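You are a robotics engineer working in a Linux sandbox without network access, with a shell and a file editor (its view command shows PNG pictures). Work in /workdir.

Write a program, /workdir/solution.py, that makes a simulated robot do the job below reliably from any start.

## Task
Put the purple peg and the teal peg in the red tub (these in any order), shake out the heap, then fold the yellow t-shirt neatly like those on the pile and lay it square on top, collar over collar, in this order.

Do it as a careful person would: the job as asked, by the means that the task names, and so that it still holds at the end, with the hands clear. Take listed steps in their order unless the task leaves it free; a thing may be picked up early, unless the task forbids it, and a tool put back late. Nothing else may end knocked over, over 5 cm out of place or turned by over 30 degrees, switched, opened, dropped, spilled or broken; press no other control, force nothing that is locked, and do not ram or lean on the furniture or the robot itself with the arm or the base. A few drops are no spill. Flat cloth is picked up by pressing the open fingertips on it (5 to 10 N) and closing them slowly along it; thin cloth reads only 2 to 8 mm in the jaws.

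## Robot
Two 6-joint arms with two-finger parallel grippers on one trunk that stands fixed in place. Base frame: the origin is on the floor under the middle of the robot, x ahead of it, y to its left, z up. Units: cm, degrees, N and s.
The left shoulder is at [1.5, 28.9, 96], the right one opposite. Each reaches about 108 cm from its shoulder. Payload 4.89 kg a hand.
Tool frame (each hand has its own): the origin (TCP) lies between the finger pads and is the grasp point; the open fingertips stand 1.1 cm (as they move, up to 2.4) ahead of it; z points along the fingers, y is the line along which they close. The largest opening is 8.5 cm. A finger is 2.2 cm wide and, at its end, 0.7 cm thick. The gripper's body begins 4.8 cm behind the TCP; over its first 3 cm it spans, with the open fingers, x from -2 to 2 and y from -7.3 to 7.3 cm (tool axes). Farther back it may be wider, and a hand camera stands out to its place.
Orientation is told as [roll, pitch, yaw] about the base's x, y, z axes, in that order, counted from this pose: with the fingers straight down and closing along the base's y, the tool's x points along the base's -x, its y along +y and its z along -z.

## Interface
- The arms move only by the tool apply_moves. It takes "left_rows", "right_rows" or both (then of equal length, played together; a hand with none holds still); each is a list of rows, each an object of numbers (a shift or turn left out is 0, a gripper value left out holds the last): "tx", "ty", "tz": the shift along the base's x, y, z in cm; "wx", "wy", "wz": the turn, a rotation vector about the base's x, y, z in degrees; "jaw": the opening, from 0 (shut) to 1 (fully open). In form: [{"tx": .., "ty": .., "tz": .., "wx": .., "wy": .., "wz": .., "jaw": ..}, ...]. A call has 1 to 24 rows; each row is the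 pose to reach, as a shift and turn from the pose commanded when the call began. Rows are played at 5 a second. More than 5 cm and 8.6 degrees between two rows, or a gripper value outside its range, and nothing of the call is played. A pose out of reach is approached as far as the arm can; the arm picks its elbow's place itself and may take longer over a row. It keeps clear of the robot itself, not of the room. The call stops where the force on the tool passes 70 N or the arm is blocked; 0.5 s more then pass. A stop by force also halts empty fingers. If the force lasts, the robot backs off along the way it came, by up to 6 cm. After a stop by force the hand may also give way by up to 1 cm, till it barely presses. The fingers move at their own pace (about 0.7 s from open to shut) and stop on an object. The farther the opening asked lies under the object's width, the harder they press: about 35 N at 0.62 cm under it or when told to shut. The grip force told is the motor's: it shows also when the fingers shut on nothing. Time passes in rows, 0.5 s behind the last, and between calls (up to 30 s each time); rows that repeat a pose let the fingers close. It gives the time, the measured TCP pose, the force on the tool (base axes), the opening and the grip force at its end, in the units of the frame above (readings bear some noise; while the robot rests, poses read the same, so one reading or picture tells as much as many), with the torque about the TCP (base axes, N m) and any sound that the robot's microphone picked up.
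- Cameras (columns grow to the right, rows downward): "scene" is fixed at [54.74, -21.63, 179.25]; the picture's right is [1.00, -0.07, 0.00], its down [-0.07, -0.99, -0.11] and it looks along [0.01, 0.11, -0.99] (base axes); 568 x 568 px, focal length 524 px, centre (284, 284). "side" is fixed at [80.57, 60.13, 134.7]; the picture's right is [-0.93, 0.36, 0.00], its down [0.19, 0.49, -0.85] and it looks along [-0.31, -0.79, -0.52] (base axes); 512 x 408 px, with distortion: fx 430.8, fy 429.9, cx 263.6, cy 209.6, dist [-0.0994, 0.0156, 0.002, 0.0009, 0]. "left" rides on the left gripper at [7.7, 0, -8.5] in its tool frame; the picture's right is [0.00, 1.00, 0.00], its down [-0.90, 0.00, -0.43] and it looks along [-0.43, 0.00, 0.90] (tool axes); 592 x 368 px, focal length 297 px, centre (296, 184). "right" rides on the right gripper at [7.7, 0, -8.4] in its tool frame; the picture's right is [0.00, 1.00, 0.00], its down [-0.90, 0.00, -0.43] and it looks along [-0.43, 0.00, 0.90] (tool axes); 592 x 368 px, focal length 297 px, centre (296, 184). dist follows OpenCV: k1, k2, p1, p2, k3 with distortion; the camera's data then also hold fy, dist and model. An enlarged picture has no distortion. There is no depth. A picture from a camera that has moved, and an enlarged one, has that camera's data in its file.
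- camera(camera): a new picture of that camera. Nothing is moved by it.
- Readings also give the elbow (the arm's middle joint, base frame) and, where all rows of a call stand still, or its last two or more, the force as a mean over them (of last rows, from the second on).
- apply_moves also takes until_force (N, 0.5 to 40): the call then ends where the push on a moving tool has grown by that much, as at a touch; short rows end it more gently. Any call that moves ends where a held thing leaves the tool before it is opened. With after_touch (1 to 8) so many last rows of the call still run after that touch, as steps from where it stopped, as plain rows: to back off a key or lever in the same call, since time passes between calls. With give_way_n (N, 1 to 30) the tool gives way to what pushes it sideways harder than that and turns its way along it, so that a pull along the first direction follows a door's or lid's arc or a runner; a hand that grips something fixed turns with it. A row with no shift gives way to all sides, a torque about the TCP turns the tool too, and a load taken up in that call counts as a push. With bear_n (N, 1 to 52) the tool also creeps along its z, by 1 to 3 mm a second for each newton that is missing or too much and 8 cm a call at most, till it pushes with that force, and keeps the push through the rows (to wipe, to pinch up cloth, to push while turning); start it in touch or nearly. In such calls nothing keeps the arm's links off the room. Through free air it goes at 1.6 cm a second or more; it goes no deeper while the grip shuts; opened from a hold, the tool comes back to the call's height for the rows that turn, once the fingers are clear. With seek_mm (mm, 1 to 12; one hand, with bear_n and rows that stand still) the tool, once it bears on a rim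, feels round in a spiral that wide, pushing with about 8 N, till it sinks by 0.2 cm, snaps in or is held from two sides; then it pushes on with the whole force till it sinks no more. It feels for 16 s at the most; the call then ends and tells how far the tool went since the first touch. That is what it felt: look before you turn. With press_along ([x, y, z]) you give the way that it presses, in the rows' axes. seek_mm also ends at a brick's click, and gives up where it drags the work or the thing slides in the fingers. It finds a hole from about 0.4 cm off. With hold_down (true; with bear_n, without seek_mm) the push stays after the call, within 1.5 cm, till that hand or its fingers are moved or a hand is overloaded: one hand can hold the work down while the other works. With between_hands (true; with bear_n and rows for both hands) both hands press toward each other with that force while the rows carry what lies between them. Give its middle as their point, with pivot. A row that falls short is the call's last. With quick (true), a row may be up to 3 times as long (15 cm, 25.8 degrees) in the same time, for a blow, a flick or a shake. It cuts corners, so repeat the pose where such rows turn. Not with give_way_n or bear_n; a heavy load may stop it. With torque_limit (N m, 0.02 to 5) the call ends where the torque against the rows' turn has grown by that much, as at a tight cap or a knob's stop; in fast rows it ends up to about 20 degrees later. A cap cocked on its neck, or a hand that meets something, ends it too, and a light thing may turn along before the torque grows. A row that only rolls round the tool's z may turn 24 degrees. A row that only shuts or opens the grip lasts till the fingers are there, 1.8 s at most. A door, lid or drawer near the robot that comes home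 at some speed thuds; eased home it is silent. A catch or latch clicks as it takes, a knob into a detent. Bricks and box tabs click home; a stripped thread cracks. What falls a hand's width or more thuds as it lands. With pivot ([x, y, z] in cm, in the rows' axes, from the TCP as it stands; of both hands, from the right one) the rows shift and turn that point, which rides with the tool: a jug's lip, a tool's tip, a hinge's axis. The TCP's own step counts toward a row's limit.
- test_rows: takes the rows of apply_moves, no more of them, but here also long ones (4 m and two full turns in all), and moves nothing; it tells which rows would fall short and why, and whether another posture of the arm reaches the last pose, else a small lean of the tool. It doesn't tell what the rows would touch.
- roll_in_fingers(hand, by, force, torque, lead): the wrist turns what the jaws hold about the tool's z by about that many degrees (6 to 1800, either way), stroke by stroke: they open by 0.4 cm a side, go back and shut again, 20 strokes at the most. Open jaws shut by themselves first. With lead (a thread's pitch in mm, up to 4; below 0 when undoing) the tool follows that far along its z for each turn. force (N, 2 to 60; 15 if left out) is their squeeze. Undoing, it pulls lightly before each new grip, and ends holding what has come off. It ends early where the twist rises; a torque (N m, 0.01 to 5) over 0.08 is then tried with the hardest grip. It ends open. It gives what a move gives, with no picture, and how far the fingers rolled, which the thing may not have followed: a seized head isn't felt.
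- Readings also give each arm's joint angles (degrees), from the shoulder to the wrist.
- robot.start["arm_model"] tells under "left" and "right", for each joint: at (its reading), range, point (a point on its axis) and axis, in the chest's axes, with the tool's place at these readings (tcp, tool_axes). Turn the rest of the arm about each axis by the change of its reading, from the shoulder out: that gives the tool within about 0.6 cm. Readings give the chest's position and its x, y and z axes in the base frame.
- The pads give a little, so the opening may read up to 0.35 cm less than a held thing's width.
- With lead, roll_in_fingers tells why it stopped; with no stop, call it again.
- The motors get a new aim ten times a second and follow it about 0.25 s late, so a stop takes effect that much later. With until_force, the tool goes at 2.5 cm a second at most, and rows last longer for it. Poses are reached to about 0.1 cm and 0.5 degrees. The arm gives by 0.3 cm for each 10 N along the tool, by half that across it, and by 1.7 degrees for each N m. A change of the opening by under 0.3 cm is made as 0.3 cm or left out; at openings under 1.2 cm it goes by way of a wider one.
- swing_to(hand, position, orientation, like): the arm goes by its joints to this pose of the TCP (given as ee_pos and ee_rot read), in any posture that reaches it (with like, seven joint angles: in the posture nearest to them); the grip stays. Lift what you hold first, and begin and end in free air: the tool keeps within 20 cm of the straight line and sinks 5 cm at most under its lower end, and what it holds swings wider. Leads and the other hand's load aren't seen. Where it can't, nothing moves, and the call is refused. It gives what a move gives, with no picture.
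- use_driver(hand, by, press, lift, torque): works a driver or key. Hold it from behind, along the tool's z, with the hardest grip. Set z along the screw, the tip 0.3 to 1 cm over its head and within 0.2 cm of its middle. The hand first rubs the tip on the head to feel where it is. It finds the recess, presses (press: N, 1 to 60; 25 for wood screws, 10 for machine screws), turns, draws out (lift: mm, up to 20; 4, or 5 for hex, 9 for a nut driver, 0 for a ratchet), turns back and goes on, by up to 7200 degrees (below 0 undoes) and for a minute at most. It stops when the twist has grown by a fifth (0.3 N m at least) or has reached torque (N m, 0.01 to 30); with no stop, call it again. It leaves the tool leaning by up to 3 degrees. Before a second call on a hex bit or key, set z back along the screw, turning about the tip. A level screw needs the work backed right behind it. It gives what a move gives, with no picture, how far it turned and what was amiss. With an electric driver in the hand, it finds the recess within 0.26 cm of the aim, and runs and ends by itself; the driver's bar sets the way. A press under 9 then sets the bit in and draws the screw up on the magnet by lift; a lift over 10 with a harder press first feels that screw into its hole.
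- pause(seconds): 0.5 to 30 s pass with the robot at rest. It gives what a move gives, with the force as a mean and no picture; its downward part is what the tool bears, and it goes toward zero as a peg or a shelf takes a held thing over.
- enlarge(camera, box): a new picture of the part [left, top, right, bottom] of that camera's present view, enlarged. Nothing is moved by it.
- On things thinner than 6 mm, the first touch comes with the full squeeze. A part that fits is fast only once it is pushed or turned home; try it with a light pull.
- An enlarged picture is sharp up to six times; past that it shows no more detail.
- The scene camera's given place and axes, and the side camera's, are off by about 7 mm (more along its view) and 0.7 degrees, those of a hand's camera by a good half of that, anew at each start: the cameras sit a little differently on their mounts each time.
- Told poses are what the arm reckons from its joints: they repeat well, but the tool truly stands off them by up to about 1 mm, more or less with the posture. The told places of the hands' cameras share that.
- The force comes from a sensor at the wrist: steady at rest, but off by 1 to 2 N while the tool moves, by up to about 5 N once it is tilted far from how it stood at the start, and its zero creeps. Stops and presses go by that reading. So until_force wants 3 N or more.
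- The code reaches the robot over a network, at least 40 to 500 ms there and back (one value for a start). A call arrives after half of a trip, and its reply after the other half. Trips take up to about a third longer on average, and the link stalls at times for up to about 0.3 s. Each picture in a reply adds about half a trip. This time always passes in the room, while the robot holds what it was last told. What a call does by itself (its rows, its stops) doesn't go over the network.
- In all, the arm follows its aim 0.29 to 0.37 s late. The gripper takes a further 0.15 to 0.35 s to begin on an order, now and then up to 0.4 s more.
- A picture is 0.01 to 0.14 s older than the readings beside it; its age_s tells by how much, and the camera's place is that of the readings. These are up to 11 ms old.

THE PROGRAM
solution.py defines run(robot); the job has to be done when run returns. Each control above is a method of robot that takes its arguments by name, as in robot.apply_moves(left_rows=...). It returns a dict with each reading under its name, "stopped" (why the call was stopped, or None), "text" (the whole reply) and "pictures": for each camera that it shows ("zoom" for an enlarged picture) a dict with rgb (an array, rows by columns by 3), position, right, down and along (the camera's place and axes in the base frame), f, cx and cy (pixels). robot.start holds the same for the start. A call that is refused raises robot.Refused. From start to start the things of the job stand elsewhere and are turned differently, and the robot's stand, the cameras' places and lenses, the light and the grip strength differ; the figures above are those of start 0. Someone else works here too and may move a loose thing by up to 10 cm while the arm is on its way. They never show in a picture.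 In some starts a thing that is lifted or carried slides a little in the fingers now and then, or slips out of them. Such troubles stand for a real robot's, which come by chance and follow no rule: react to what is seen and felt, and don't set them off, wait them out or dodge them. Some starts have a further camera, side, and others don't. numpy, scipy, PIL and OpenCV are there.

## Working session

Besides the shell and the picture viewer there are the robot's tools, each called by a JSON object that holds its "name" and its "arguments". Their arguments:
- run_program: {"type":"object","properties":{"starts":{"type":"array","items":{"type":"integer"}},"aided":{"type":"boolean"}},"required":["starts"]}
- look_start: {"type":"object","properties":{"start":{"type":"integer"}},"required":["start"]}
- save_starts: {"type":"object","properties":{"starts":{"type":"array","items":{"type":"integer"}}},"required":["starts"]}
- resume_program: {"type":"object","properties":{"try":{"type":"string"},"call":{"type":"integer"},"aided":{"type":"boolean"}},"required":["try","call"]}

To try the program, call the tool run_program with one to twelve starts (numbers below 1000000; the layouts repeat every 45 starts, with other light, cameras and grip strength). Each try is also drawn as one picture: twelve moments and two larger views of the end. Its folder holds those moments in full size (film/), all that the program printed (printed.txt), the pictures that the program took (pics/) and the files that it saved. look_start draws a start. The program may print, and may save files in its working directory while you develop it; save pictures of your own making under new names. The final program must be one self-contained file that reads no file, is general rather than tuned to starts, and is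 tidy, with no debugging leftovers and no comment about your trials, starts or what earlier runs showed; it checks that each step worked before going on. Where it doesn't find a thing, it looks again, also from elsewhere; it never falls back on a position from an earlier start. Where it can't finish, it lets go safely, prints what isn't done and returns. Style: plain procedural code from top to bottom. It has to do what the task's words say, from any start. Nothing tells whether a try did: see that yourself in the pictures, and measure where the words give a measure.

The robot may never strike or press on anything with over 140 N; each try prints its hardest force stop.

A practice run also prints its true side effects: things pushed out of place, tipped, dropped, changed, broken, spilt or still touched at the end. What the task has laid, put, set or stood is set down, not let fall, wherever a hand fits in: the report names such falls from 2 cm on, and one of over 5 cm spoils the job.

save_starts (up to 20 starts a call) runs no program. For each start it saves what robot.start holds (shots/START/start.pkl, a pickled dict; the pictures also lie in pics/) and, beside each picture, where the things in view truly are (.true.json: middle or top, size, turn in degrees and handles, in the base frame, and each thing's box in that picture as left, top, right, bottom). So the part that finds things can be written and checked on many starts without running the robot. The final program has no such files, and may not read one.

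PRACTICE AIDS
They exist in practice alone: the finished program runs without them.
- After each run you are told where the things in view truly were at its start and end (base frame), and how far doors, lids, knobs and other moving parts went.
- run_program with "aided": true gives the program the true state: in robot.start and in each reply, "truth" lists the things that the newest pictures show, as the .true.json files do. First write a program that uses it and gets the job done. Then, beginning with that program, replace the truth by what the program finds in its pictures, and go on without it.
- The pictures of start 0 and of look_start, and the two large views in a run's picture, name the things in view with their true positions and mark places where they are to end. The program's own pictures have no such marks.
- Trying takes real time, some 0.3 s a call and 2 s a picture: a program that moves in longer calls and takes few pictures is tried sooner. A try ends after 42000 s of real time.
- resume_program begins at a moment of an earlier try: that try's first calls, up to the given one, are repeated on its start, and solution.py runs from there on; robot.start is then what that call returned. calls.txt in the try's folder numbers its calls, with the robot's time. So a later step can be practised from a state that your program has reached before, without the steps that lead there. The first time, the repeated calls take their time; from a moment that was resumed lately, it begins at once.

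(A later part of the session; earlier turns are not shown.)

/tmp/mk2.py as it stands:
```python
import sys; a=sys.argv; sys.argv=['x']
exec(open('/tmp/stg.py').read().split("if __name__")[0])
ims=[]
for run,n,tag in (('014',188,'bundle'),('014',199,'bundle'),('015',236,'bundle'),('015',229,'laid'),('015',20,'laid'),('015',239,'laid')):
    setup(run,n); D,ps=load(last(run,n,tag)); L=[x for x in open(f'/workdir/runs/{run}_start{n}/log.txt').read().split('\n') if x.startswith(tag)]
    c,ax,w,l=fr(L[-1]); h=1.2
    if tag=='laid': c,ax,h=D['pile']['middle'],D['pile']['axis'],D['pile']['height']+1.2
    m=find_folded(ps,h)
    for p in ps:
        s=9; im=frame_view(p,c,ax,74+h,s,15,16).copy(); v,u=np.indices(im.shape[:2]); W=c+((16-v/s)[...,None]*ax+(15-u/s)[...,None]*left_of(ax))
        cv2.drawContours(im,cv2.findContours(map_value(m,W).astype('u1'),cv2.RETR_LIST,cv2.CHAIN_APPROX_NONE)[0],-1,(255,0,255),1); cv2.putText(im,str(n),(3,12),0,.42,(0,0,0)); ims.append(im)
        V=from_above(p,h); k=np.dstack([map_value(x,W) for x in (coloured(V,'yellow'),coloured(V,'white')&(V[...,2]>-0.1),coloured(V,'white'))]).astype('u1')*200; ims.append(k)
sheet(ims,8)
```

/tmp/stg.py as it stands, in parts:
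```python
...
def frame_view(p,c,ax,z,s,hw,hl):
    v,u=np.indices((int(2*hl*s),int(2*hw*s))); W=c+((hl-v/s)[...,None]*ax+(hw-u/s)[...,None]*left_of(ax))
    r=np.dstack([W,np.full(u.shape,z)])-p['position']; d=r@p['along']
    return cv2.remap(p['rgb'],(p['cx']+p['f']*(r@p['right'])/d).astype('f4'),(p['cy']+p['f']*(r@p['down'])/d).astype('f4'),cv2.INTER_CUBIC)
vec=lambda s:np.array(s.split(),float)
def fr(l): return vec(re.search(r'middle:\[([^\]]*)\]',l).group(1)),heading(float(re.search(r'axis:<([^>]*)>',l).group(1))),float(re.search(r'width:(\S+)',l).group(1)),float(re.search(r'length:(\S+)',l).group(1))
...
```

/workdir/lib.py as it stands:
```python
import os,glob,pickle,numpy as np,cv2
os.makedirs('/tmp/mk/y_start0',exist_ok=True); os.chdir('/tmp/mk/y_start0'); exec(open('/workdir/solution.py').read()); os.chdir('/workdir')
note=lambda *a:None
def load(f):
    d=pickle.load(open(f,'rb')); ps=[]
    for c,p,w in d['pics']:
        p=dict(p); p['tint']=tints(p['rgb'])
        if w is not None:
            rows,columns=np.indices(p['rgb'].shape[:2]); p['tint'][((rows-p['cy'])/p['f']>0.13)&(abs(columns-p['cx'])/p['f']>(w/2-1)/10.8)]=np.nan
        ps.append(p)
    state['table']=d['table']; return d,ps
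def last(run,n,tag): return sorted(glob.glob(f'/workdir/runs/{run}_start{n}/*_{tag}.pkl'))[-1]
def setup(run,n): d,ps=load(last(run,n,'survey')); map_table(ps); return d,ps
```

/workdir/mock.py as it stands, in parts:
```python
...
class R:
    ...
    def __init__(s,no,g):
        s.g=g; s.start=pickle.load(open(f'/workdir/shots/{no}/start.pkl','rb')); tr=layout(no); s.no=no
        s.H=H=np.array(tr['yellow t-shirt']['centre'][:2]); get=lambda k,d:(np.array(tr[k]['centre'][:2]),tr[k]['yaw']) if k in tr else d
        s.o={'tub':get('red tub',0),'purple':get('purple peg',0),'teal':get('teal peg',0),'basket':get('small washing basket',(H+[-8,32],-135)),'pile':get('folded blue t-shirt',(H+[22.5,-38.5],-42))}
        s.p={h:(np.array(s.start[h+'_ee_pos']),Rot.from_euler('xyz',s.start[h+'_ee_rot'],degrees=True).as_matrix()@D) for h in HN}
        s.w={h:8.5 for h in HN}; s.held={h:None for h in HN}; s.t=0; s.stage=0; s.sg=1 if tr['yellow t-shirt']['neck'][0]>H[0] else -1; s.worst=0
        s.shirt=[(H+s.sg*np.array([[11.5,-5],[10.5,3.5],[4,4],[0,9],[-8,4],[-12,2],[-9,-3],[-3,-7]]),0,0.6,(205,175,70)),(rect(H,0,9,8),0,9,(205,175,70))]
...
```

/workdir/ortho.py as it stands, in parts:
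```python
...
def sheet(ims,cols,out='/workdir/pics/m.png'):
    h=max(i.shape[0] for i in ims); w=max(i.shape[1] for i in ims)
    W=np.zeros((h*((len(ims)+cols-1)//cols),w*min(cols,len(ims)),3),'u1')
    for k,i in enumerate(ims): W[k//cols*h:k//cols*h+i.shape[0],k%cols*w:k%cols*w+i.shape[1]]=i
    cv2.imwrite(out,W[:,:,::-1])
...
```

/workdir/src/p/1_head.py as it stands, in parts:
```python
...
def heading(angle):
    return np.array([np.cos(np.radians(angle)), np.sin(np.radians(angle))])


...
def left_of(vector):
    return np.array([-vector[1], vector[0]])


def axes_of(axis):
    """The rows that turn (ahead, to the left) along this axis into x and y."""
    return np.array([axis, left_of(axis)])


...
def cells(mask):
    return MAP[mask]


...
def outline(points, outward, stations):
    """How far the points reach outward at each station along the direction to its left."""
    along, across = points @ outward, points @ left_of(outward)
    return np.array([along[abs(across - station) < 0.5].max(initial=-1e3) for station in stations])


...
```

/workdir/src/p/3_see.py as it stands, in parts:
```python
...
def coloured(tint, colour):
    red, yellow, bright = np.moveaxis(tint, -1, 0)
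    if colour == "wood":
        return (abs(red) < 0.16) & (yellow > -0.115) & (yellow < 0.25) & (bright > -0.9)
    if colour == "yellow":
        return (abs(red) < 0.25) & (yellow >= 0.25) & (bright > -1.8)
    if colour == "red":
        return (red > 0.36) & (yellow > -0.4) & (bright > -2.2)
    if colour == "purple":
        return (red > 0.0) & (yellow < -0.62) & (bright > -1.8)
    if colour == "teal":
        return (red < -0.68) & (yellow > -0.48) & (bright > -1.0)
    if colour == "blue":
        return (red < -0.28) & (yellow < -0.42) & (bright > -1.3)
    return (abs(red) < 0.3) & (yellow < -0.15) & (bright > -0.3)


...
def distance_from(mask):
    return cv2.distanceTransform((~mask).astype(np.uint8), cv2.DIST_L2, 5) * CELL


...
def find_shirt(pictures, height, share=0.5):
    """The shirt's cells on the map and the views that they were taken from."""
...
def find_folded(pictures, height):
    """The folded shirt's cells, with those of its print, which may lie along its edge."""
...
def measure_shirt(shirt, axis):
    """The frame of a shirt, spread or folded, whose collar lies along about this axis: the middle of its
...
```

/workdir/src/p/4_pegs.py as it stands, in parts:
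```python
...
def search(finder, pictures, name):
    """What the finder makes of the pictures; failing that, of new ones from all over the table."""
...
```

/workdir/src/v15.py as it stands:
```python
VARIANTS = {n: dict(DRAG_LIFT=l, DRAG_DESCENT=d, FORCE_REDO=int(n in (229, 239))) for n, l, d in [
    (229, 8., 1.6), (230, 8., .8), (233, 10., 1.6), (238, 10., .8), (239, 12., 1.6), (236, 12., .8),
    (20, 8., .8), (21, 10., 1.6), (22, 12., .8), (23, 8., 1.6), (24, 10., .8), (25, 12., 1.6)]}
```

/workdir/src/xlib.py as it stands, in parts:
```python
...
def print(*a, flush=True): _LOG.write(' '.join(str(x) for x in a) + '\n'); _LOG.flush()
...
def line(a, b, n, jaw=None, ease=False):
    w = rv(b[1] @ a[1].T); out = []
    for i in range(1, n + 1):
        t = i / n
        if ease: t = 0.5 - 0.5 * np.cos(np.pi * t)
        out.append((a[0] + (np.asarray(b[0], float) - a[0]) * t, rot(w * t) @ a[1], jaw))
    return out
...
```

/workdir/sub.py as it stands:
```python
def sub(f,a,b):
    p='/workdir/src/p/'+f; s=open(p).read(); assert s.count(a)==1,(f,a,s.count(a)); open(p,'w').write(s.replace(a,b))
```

View /workdir/pics/m.png

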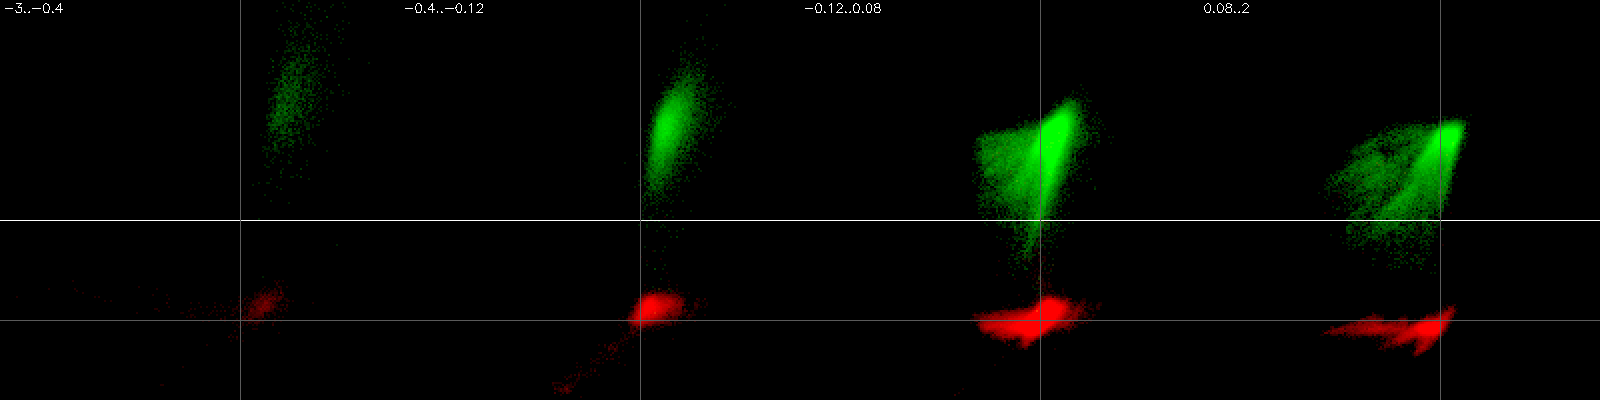

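```bash
cd /workdir; cat > /tmp/e.py <<'E'
import sys; sys.path.insert(0,'/workdir')
from sub import sub
sub('3_see.py','''(abs(red) < 0.25) & (yellow >= 0.25) & (bright > -1.8)''','''(abs(red) < 0.25) & (yellow >= np.clip(0.15 - 0.4 * bright, 0.15, 0.25)) & (bright > -1.8)''')
E
python3 /tmp/e.py; ./build.sh dev src/v15.py; cat > /tmp/cmp.py <<'E'
exec(open('/workdir/lib.py').read())
for run in ('014','015'):
  for d in sorted(glob.glob(f'/workdir/runs/{run}_start*')):
    n=d.split('start')[-1]; setup(run,n); out=[]
    for f in sorted(glob.glob(d+'/*.pkl')):
        tag=f.split('_')[-1][:-4]
        if tag not in ('heap','lay1','lay2','side','bundle','laid'): continue
        D,ps=load(f); m=np.unpackbits(D['mask'])[:480*600].reshape(480,600)>0
        k=find_folded(ps,1.2+(D['pile']['height'] if tag=='laid' else 0)) if tag in('bundle','laid') else find_shirt(ps,0.7 if tag=='side' else 0.5,0.85 if tag=='heap' else 0.5)[0]
        out.append('%s%+.0f/%.1f'%(tag[:4],(k.sum()-m.sum())/16,distance_from(m)[k].max()))
    print(n,*out)
E
python3 /tmp/cmp.py; python3 /tmp/mk2.py
```

```text
1369 solution.py
180 heap+8/0.9 lay1+16/0.5 lay2+16/0.3 side+15/0.5 side+15/0.5 bund+5/0.2 bund+9/0.3 laid+17/1.0
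183 heap+10/0.9 lay1+13/0.3 lay2+20/0.5 side+16/0.5 side+14/0.5 bund+7/0.3 bund+9/0.3 laid+10/0.5
184 heap+8/1.3 lay1+25/1.8 lay2+19/0.5 side+16/0.5 side+11/0.5 bund+6/0.2 bund+21/1.2 laid+30/1.3
185 heap+7/0.9 lay1+18/0.5 lay2+21/0.5 side+16/0.5 side+14/0.5 bund+8/0.5 bund+9/0.3 laid+22/1.2
188 heap+18/1.9 lay1+17/0.5 lay2+19/0.5 side+18/0.5 side+18/0.5 bund+7/0.2 bund+15/0.9 laid+33/2.1
189 heap+7/0.8 lay1+19/0.5 lay2+17/0.5 side+15/0.5 side+12/0.5 bund+6/0.5 bund+11/0.5 laid+11/0.7
190 heap+7/0.9 lay1+23/1.0 lay2+18/0.5 side+14/0.5 side+14/0.5 bund+9/0.3 bund+28/1.5 laid+19/0.8
192 heap+8/1.2 lay1+96/2.7 lay2+21/0.5 side+18/0.5 side+14/0.5 bund+6/0.2 bund+12/0.7 laid+10/0.8
193 heap+9/1.0 lay1+27/4.5 lay2+24/0.5 side+19/0.5 side+16/0.3 bund+7/0.2 bund+12/0.3 laid+26/2.3
195 heap+7/0.5 lay1+32/4.8 lay2+21/0.5 side+17/0.5 side+16/0.5 bund+8/0.2 bund+19/2.1 laid+17/2.4
198 heap+8/1.0 lay1+24/1.0 lay2+18/0.5 side+14/0.3 side+15/0.3 bund+6/0.2 bund+9/0.3 laid+12/0.9
199 heap+14/1.6 lay1+23/0.5 lay2+20/0.5 side+19/0.5 side+16/0.5 bund+7/0.3 bund+22/1.2 laid+27/1.9
20 heap+6/0.7 lay1+20/0.5 lay2+21/0.5 side+18/0.5 side+16/0.3 bund+6/0.3 bund+26/1.8 laid+15/1.1
21 heap+9/0.7 lay1+21/0.5 lay2+22/0.5 side+21/0.3 side+17/0.5 bund+9/0.2 bund+35/1.9 laid+19/0.9
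22 heap+35/3.7 lay1+36/1.9 lay2+28/0.8 side+26/0.8 side+21/0.7 bund+10/0.5 bund+13/0.5 laid+10/0.5
229 heap+11/1.5 lay1+28/0.5 lay2+24/0.5 heap+18/0.8 lay1+20/0.5 lay2+20/0.5 heap+14/0.7 lay1+19/0.5 lay2+21/0.5 side+20/0.5 side+17/0.5 bund+9/0.2 bund+59/3.6 laid+195/7.3
23 heap+10/1.0 lay1+22/0.8 lay2+20/0.5 side+16/0.5 side+15/0.7 bund+8/0.3 bund+10/0.5 laid+10/0.3
230 heap+5/0.5 lay1+19/0.5 lay2+19/0.5 side+17/0.5 side+15/0.7 bund+8/0.3 bund+12/0.7 laid+14/0.7
233 heap+7/0.5 lay1+34/6.1 lay2+20/0.3 side+16/0.5 side+15/0.5 bund+7/0.2 bund+12/0.5 laid+8/0.3
236 heap+8/0.7 lay1+101/3.0 lay2+22/0.5 side+20/0.5 side+16/0.5 bund+7/0.2 bund+9/0.3 laid+13/0.9
238 heap+13/2.5 lay1+27/0.5 lay2+23/0.5 side+20/0.5 side+21/0.3 bund+9/0.2 bund+13/0.3 laid+11/0.8
239 heap+9/0.9 lay1+17/0.5 lay2+20/0.5 heap+19/0.5 lay1+14/0.5 lay2+21/0.3 heap+19/0.5 lay1+18/0.5 lay2+23/0.5 side+18/0.5 side+14/0.3 bund+7/0.2 bund+9/0.3 laid+53/3.5
24 heap+9/1.2 lay1+26/1.2 lay2+22/0.5 side+18/0.5 side+17/0.5 bund+8/0.5 bund+17/1.8 laid+20/0.7
25 heap+9/0.9 lay1+22/0.5 lay2+17/0.5 side+18/0.5 side+15/0.5 bund+8/0.5 bund+10/0.3 laid+13/0.5
```

View /workdir/pics/m.png

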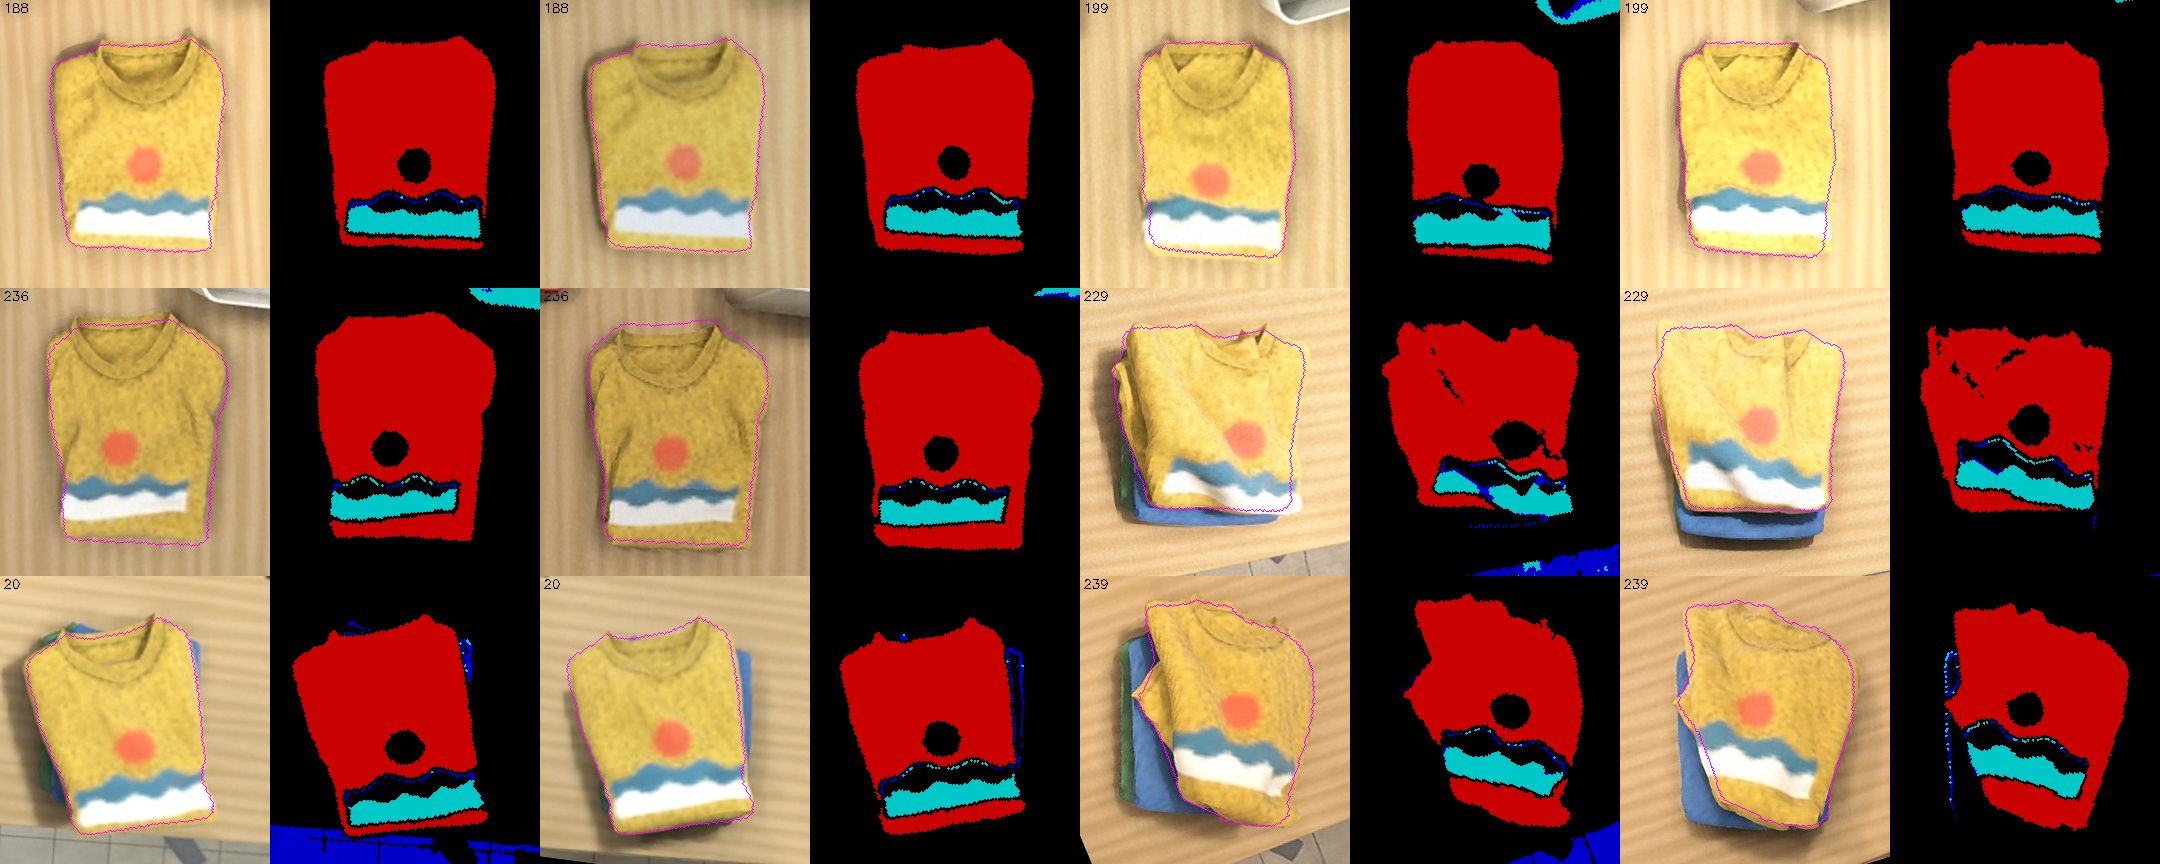

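```bash
cd /workdir; cat > /tmp/wd.py <<'E'
import sys; a=sys.argv; sys.argv=['x']
exec(open('/tmp/stg.py').read().split("if __name__")[0])
ims=[]
for run in a[1].split(','):
  for d in sorted(glob.glob(f'/workdir/runs/{run}_start*'),key=lambda s:int(s.split('start')[-1])):
    n=d.split('start')[-1]; L=open(d+'/log.txt').read().split('\n'); setup(run,n); G=lambda t:sorted(glob.glob(d+f'/*_{t}.pkl'))
    if len(G('bundle'))<2: print(n,'-'); continue
    c,ax,w,l=fr([x for x in L if x.startswith('frame')][-1]); o=c-l/2*ax; left=left_of(ax); st=np.array([4,12,20,28,36.])
    lines=[(vec(m[1]),heading(float(m[2]))) for m in [re.search(r'\} \[([^\]]*)\] <([^>]*)>',x) for x in L if x.startswith('side ')]]
    plan=[[( (p-o-s*ax)@nn/(left@nn)) for s in st] for p,nn in (lines[0],lines[-1])]
    def prof(f):
        D,ps=load(f); P=cells(find_shirt(ps,0.7)[0])-o; return outline(P,left,-st),-outline(P,-left,st)
    l0,r0=prof(G('lay2')[-1]); l1,r1=prof(G('side')[0]); l2,r2=prof(G('side')[-1])
    B=[]
    for f,x in zip(G('bundle'),[x for x in L if x.startswith('bundle')]):
        D,ps=load(f); m=find_folded(ps,1.2); q=measure_shirt(m,fr(x)[1]); P=cells(m)-q['origin']; s=np.array([3,11,19.]); B+=[outline(P,left_of(q['axis']),-s)+outline(P,-left_of(q['axis']),s),round(q['length'],1)]
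    print(n.ljust(3),'%.1fx%.1f'%(w,l),'e1',l1-plan[0],'e2',plan[1]-r2,'d1',(l2-l1).mean().round(1),'W',l2-r2,'B',*B[:4],'n',len(G('side')))
E
python3 /tmp/wd.py 014,015; python3 /tmp/stg.py 015 20,21,22,23,24,25,229,230,233,236,238,239
```

```text
180 31.7x42.2 e1 [-0.2 -0.2 -0.  -0.3 -0.6] e2 [-0.8 -0.7 -0.9 -1.  -0.9] d1 0.0 W [14.3 15.  15.5 15.5 16. ] B [15.8 15.8 15.8] 21.1 [16.1 16.4 15.8] 23.4 n 2
183 31.3x41.8 e1 [-0.7 -0.7 -1.2 -2.  -2.5] e2 [0.5 0.8 0.9 1.2 2.2] d1 -0.2 W [12.8 14.5 15.3 16.3 17.8] B [15.9 17.1 18.4] 21.2 [15.7 16.6 18.9] 23.2 n 2
184 30.7x42.8 e1 [-0.3 -0.1 -0.1 -0.3 -0.3] e2 [-0.4  0.   0.3  0.2  0.2] d1 0.2 W [13.5 14.5 15.3 15.8 16.8] B [15.8 16.3 16.3] 20.8 [15.  17.1 17.9] 23.1 n 2
185 30.5x41.7 e1 [-0.7 -0.4 -0.4 -0.8 -1.2] e2 [0.2 0.8 1.3 1.6 1.7] d1 0.1 W [13.3 14.5 16.  16.8 17.3] B [16.5 17.8 17.8] 21.9 [15.7 18.  19.6] 24.0 n 2
188 30.6x40.7 e1 [-0.7 -0.8 -0.9 -1.  -1.6] e2 [0.4 0.2 0.  0.3 0.1] d1 -0.1 W [15.8 16.3 16.6 17.1 17. ] B [17.3 17.3 16.8] 21.0 [16.  18.  19.1] 22.7 n 2
189 29.6x43.7 e1 [-0.1 -0.1 -0.1 -0.4 -1.1] e2 [-0.2  0.5  0.9  0.6  1.7] d1 0.0 W [14.3 16.  16.8 16.8 17.8] B [18.3 17.5 16.3] 21.5 [18.2 19.8 20.7] 24.0 n 2
190 30.9x42.7 e1 [-0.5 -0.2 -0.3 -0.5 -0.7] e2 [0.5 0.7 0.7 0.6 0.6] d1 -0.2 W [14.5 16.  16.3 16.8 17.3] B [16.8 17.5 17.3] 21.6 [17.  17.8 18.4] 23.6 n 2
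192 30.2x43.0 e1 [-0.2  0.3  0.2 -0.1 -0.2] e2 [0.2 0.4 0.6 0.3 0.8] d1 0.2 W [14.  14.8 15.5 15.8 16.8] B [16.5 16.8 14.3] 20.2 [15.  17.5 17. ] 21.4 n 2
193 30.9x43.5 e1 [-0.4 -0.   0.1  0.  -0.1] e2 [0.6 1.  0.6 0.7 1.3] d1 0.1 W [14.3 15.8 16.  16.8 18. ] B [16.8 17.8 17.5] 22.2 [16.9 18.3 18.9] 24.6 n 2
195 30.3x42.2 e1 [-0.9 -0.8 -1.  -0.8 -0.9] e2 [-0.   0.3  0.1  0.4  0.7] d1 -0.0 W [14.6 15.6 15.5 16.3 16.8] B [16.5 17.  16.5] 21.2 [15.9 17.7 17.6] 23.9 n 2
198 29.7x40.9 e1 [0.5 0.7 0.8 0.5 0.1] e2 [-0.9 -0.4 -0.1  0.2  0.2] d1 0.2 W [14.3 15.5 16.3 17.  17.3] B [17.3 17.5 16. ] 20.3 [17.1 17.4 18.1] 23.4 n 2
199 29.8x43.0 e1 [-0.4 -0.2  0.1 -0.1 -0.4] e2 [0.3 0.4 0.5 0.6 0.6] d1 -0.0 W [12.5 13.8 14.8 15.3 15.8] B [15.8 16.  15.3] 21.0 [15.2 16.9 16.7] 23.5 n 2
20  30.9x43.0 e1 [-0.6 -0.4 -0.5 -0.6 -0.4] e2 [0.4 0.7 0.2 0.2 0.5] d1 0.0 W [14.  15.3 15.5 16.3 17.5] B [16.5 17.3 16.8] 21.0 [15.7 17.3 18.3] 22.7 n 2
21  30.9x41.3 e1 [ 0.4  0.5  0.3  0.2 -0.2] e2 [-0.4 -0.2 -0.5 -0.3 -0.3] d1 -0.1 W [13.5 14.5 15.  16.3 16.8] B [16.3 16.5 16. ] 21.0 [16.  16.7 18.1] 23.7 n 2
22  31.6x40.6 e1 [-0.4 -0.7 -1.2 -1.4 -1.5] e2 [-0.3  0.1  0.5  0.4  1. ] d1 0.0 W [13.8 14.8 15.8 16.5 18.3] B [16.8 17.8 18.3] 22.7 [16.8 19.4 19.5] 24.8 n 2
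23  30.7x41.5 e1 [-0.2 -0.1  0.   0.1 -0.5] e2 [0.5 0.7 0.8 1.  1.4] d1 0.2 W [15.  16.  17.  17.8 18.5] B [17.5 18.3 18.8] 22.2 [17.5 19.3 19.6] 24.3 n 2
24  30.0x41.2 e1 [ 0.3  0.9  0.6  0.1 -0.1] e2 [-0.2  0.2  0.1  0.1  0.3] d1 0.2 W [13.8 15.8 16.1 16.8 17.8] B [17.1 17.9 18.2] 21.6 [16.2 18.4 19.8] 23.8 n 2
25  30.7x43.1 e1 [-0.6 -0.6 -0.9 -0.9 -1.4] e2 [1.2 1.3 1.1 0.7 1. ] d1 0.2 W [15.3 16.3 16.8 17.3 17.8] B [18.3 18.4 18.6] 21.9 [18.1 20.2 20. ] 24.5 n 2
229 31.7x41.6 e1 [ 0.2  0.2  0.2 -0.1 -0.3] e2 [ 0.2  0.   0.1 -0.1 -0.1] d1 0.1 W [14.3 15.1 15.8 16.3 17.1] B [16.3 16.8 17.3] 22.5 [16.1 16.6 18.2] 23.9 n 2
230 29.6x41.4 e1 [-0.3  0.2  0.4  0.1 -0.1] e2 [0.4 0.7 0.7 0.8 1. ] d1 0.2 W [14.5 15.8 16.5 17.  17.8] B [17.3 18.3 17.8] 22.5 [17.2 18.9 18.9] 23.9 n 2
233 30.0x42.1 e1 [-0.1  0.  -0.  -0.1 -0.2] e2 [ 0.3  0.1 -0.3  0.5  1.3] d1 0.2 W [14.3 15.3 15.5 17.  18.3] B [16.8 18.5 12.8] 20.4 [15.4 20.2 18.6] 21.8 n 2
236 30.2x42.8 e1 [-0.1  0.3  0.2  0.  -0.4] e2 [-0.4 -0.1 -0.5 -0.7  0.8] d1 0.1 W [13.8 15.1 15.3 15.8 18.1] B [16.5 17.3 18.5] 22.0 [16.2 17.9 19.9] 24.3 n 2
238 30.5x42.2 e1 [-0.8 -0.8 -0.8 -0.7 -1. ] e2 [1.5 2.2 2.1 1.2 1.4] d1 0.5 W [16.3 17.8 18.8 18.5 19. ] B [19.6 19.1 19. ] 23.0 [19.3 21.5 22.2] 23.3 n 2
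239 31.6x42.1 e1 [0.8 0.6 0.6 0.2 0.2] e2 [-0.3 -0.3 -0.4 -0.6 -0.6] d1 -0.2 W [13.  14.  15.  15.5 16.3] B [15.3 16.1 16.6] 22.0 [15.7 16.8 17. ] 25.0 n 2
```

View /workdir/pics/m.png

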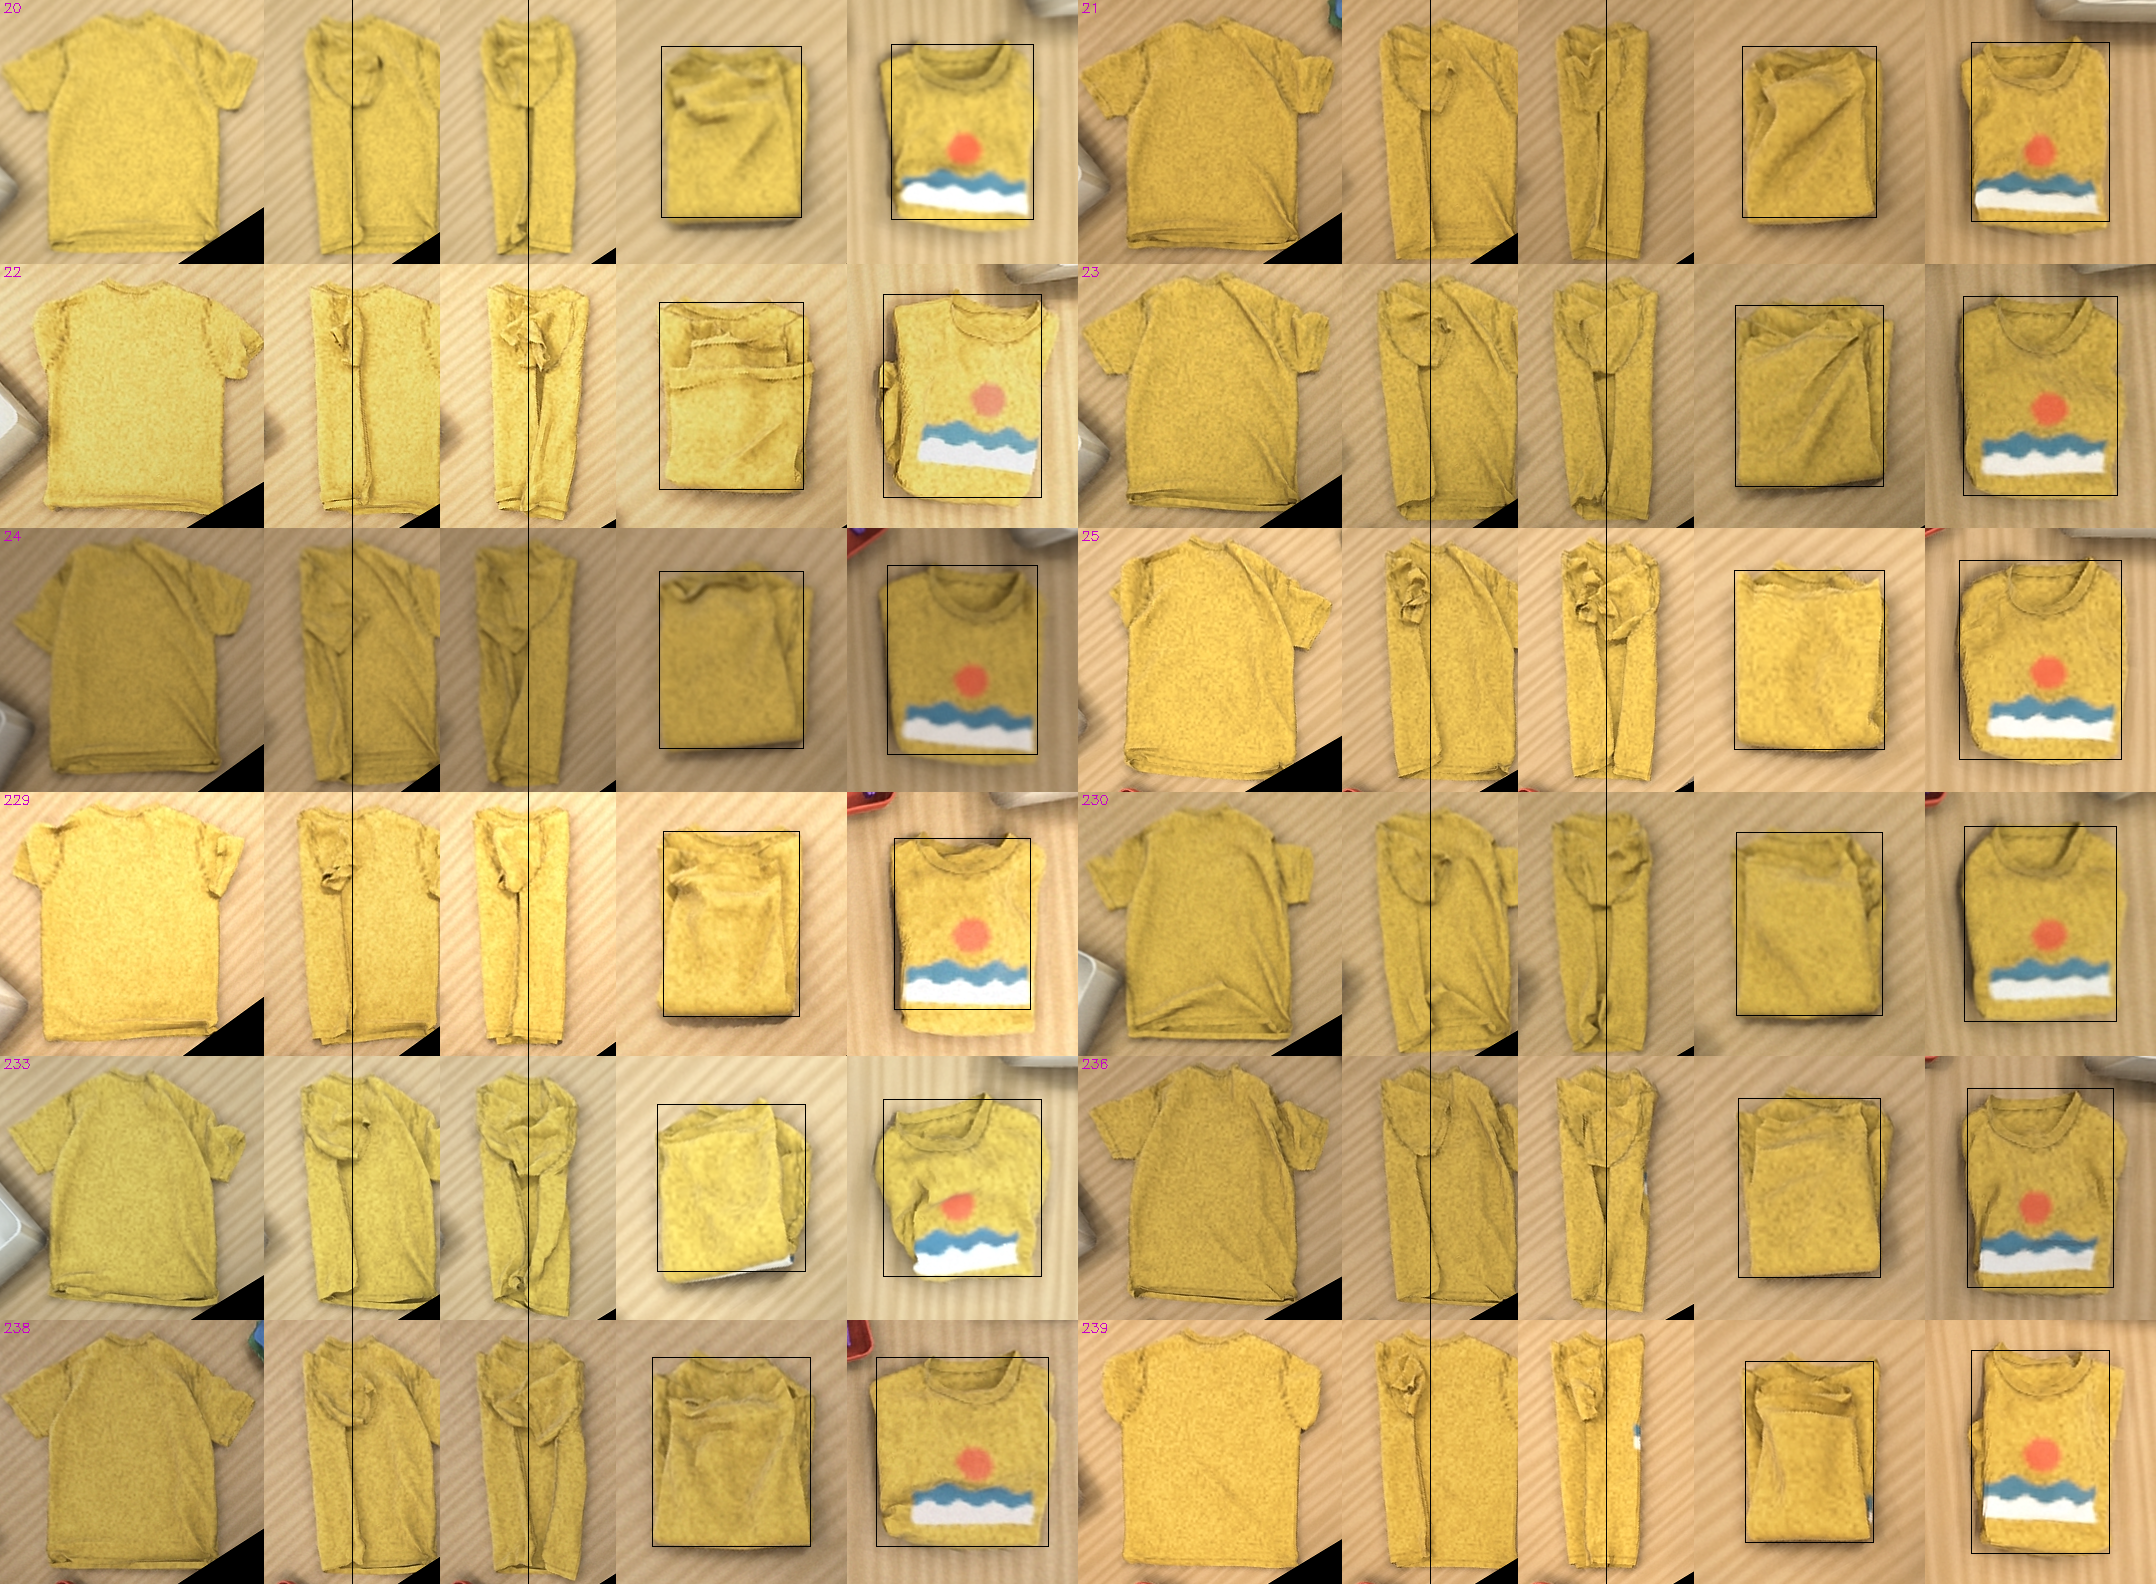

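```bash
cd /workdir; cat > /tmp/nk.py <<'E'
import sys; a=sys.argv; sys.argv=['x']
exec(open('/tmp/stg.py').read().split("if __name__")[0])
X=[];ims=[]
for run in a[1].split(','):
  for d in sorted(glob.glob(f'/workdir/runs/{run}_start*'),key=lambda s:int(s.split('start')[-1])):
    n=d.split('start')[-1]; L=open(d+'/log.txt').read().split('\n'); setup(run,n); G=lambda t:sorted(glob.glob(d+f'/*_{t}.pkl'))
    if len(G('bundle'))<2: continue
    c,ax,w,l=fr([x for x in L if x.startswith('frame')][-1]); o=c-l/2*ax; left=left_of(ax); st=np.array([4,12,20,28,36.])
    lines=[(vec(m[1]),heading(float(m[2]))) for m in [re.search(r'\} \[([^\]]*)\] <([^>]*)>',x) for x in L if x.startswith('side ')]]
    plan=np.array([[( (p-o-s*ax)@nn/(left@nn)) for s in st] for p,nn in (lines[0],lines[-1])])
    def get(f):
        D,ps=load(f); P=(cells(find_shirt(ps,0.7)[0])-o)@axes_of(ax).T; t=D['truth']['yellow t-shirt']
        return outline(P,np.array([0,1.]),-st),-outline(P,np.array([0,-1.]),st),P,(np.array(t['neck'][:2])-o)@left,(np.array(t['centre'][:2])-o)@left,ps
    l0,r0,P,nk,ce,ps=get(G('lay2')[-1]); l1=get(G('side')[0])[0]; l2,r2,_,nk2,_,_=get(G('side')[-1])
    est=[P[(P[:,0]>l-k)&(abs(P[:,1])<12),1].mean() for k in (1.0,2.0,3.0)]
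    D,pb=load(G('bundle')[-1]); m=find_folded(pb,1.2); q=measure_shirt(m,fr([x for x in L if x.startswith('bundle')][-1])[1]); nb=(np.array(D['truth']['yellow t-shirt']['neck'][:2])-q['origin'])@left_of(q['axis'])
    X.append([(l1-plan[0]).mean(),(plan[1]-r2).mean(),nk,ce,*est,nk2-(l2[-1]+r2[-1])/2,nb,(l1-plan[0])[-1]-(l1-plan[0])[0],(plan[1]-r2)[-1]-(plan[1]-r2)[0]]); print(n.ljust(3),np.array(X[-1]))
    im=frame_view(ps[-1],o+(l-7)*ax,ax,74.6,7,24,10).copy()
    for y,col in ((0,(0,0,0)),(nk,(255,0,255)),(est[1],(0,0,255))): cv2.line(im,(int(168-7*y),0),(int(168-7*y),50),col)
    cv2.putText(im,n,(3,12),0,.42,(0,0,0)); ims.append(im)
X=np.array(X); print('cols e1 e2 neck centre est1 est2 est3 neck-strip neckB2 de1 de2'); print(X.mean(0).round(2).tolist(),X.std(0).round(2).tolist(),sep='\n'); np.set_printoptions(precision=2); print(np.corrcoef(X.T)); print('e1+e2',(X[:,0]+X[:,1]).mean(),(X[:,0]+X[:,1]).std()); sheet(ims,5)
E
python3 /tmp/nk.py 014,015
```

```text
180 [-0.3 -0.9  0.  -0.1  0.2  0.1  0.  -1.2  1.3 -0.4 -0.1]
183 [-1.4  1.1  0.8  0.3  0.6  0.2 -0.1  1.6 -2.3 -1.9  1.7]
184 [-0.2  0.1  0.7  0.   0.2  0.3  0.3 -0.1 -0.1  0.   0.6]
185 [-0.7  1.1  0.1  0.5  0.8  0.7  0.8  0.8 -1.2 -0.5  1.4]
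188 [-1.   0.2  1.3  0.3  0.8  0.6  0.2  1.5 -0.9 -0.9 -0.3]
189 [-0.4  0.7 -0.9  0.  -0.1 -0.   0.1 -0.2 -0.9 -1.   1.9]
190 [-0.4  0.6 -0.2 -0.   1.2  0.6  0.4 -0.3  0.1 -0.2  0.1]
192 [ 0.   0.5 -0.   0.1  1.6  1.3  1.3 -0.6 -0.1  0.   0.6]
193 [-0.1  0.8  0.7  0.4  1.1  1.   0.6  0.4 -0.5  0.3  0.6]
195 [-0.9  0.3 -0.3  0.   1.   0.8  0.7 -0.2  1.1 -0.   0.7]
198 [ 0.5 -0.2  0.1 -0.2  0.2  0.3  0.3 -1.6  1.  -0.4  1.1]
199 [-0.2  0.5  0.3 -0.   1.   0.9  0.7 -0.4  0.3  0.   0.3]
20  [-0.5  0.4  1.   0.2 -0.4 -0.1 -0.1  0.7 -0.1  0.1  0.2]
21  [ 0.2 -0.3  0.6  0.   0.2  0.3  0.2 -0.6  0.3 -0.6  0.1]
22  [-1.   0.4  1.   0.4  0.7  0.4  0.2  1.8 -5.5 -1.1  1.3]
23  [-0.1  0.9  1.1  0.5 -0.3  0.2  0.3  0.5 -0.9 -0.3  0.9]
24  [ 0.4  0.1  2.4  0.3  1.5  1.7  1.5  1.3 -1.4 -0.5  0.5]
25  [-0.9  1.1 -0.5  0.   0.7  0.5  0.6 -0.1 -1.3 -0.9 -0.2]
229 [ 0.   0.   0.  -0.3  0.4  0.2  0.  -0.9 -0.5 -0.5 -0.3]
230 [ 0.1  0.7  0.1  0.1 -0.4 -0.2 -0.1 -0.5  0.3  0.2  0.6]
233 [-0.1  0.4 -0.4  0.2  0.9  0.9  0.9 -0.6  1.8 -0.1  1. ]
236 [-0.  -0.2 -1.3 -0.2  0.   0.1  0.  -1.9  1.1 -0.3  1.2]
238 [-0.8  1.7  0.5  0.6  0.5  0.5  0.5  1.  -2.3 -0.2 -0.1]
239 [ 0.5 -0.4 -1.1 -0.8 -0.2 -0.3 -0.2 -2.8 -0.6 -0.6 -0.3]
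cols e1 e2 neck centre est1 est2 est3 neck-strip neckB2 de1 de2
[-0.3, 0.39, 0.24, 0.1, 0.52, 0.45, 0.37, -0.1, -0.48, -0.39, 0.57]
[0.5, 0.57, 0.8, 0.3, 0.57, 0.47, 0.43, 1.13, 1.48, 0.49, 0.63]
[[ 1.   -0.55 -0.13 -0.52 -0.19 -0.    0.09 -0.68  0.5   0.47 -0.16]
 [-0.55  1.    0.13  0.68  0.2   0.19  0.22  0.59 -0.44 -0.08  0.24]
 [-0.13  0.13  1.    0.62  0.24  0.39  0.28  0.75 -0.41 -0.05 -0.08]
 [-0.52  0.68  0.62  1.    0.28  0.41  0.37  0.87 -0.46 -0.05  0.3 ]
 [-0.19  0.2   0.24  0.28  1.    0.92  0.81  0.32 -0.12  0.03 -0.03]
 [-0.    0.19  0.39  0.41  0.92  1.    0.95  0.35 -0.04  0.17  0.04]
 [ 0.09  0.22  0.28  0.37  0.81  0.95  1.    0.24  0.02  0.26  0.04]
 [-0.68  0.59  0.75  0.87  0.32  0.35  0.24  1.   -0.67 -0.32  0.19]
 [ 0.5  -0.44 -0.41 -0.46 -0.12 -0.04  0.02 -0.67  1.    0.55 -0.17]
 [ 0.47 -0.08 -0.05 -0.05  0.03  0.17  0.26 -0.32  0.55  1.   -0.3 ]
 [-0.16  0.24 -0.08  0.3  -0.03  0.04  0.04  0.19 -0.17 -0.3   1.  ]]
e1+e2 0.08988477421101108 0.5078729880744671
```

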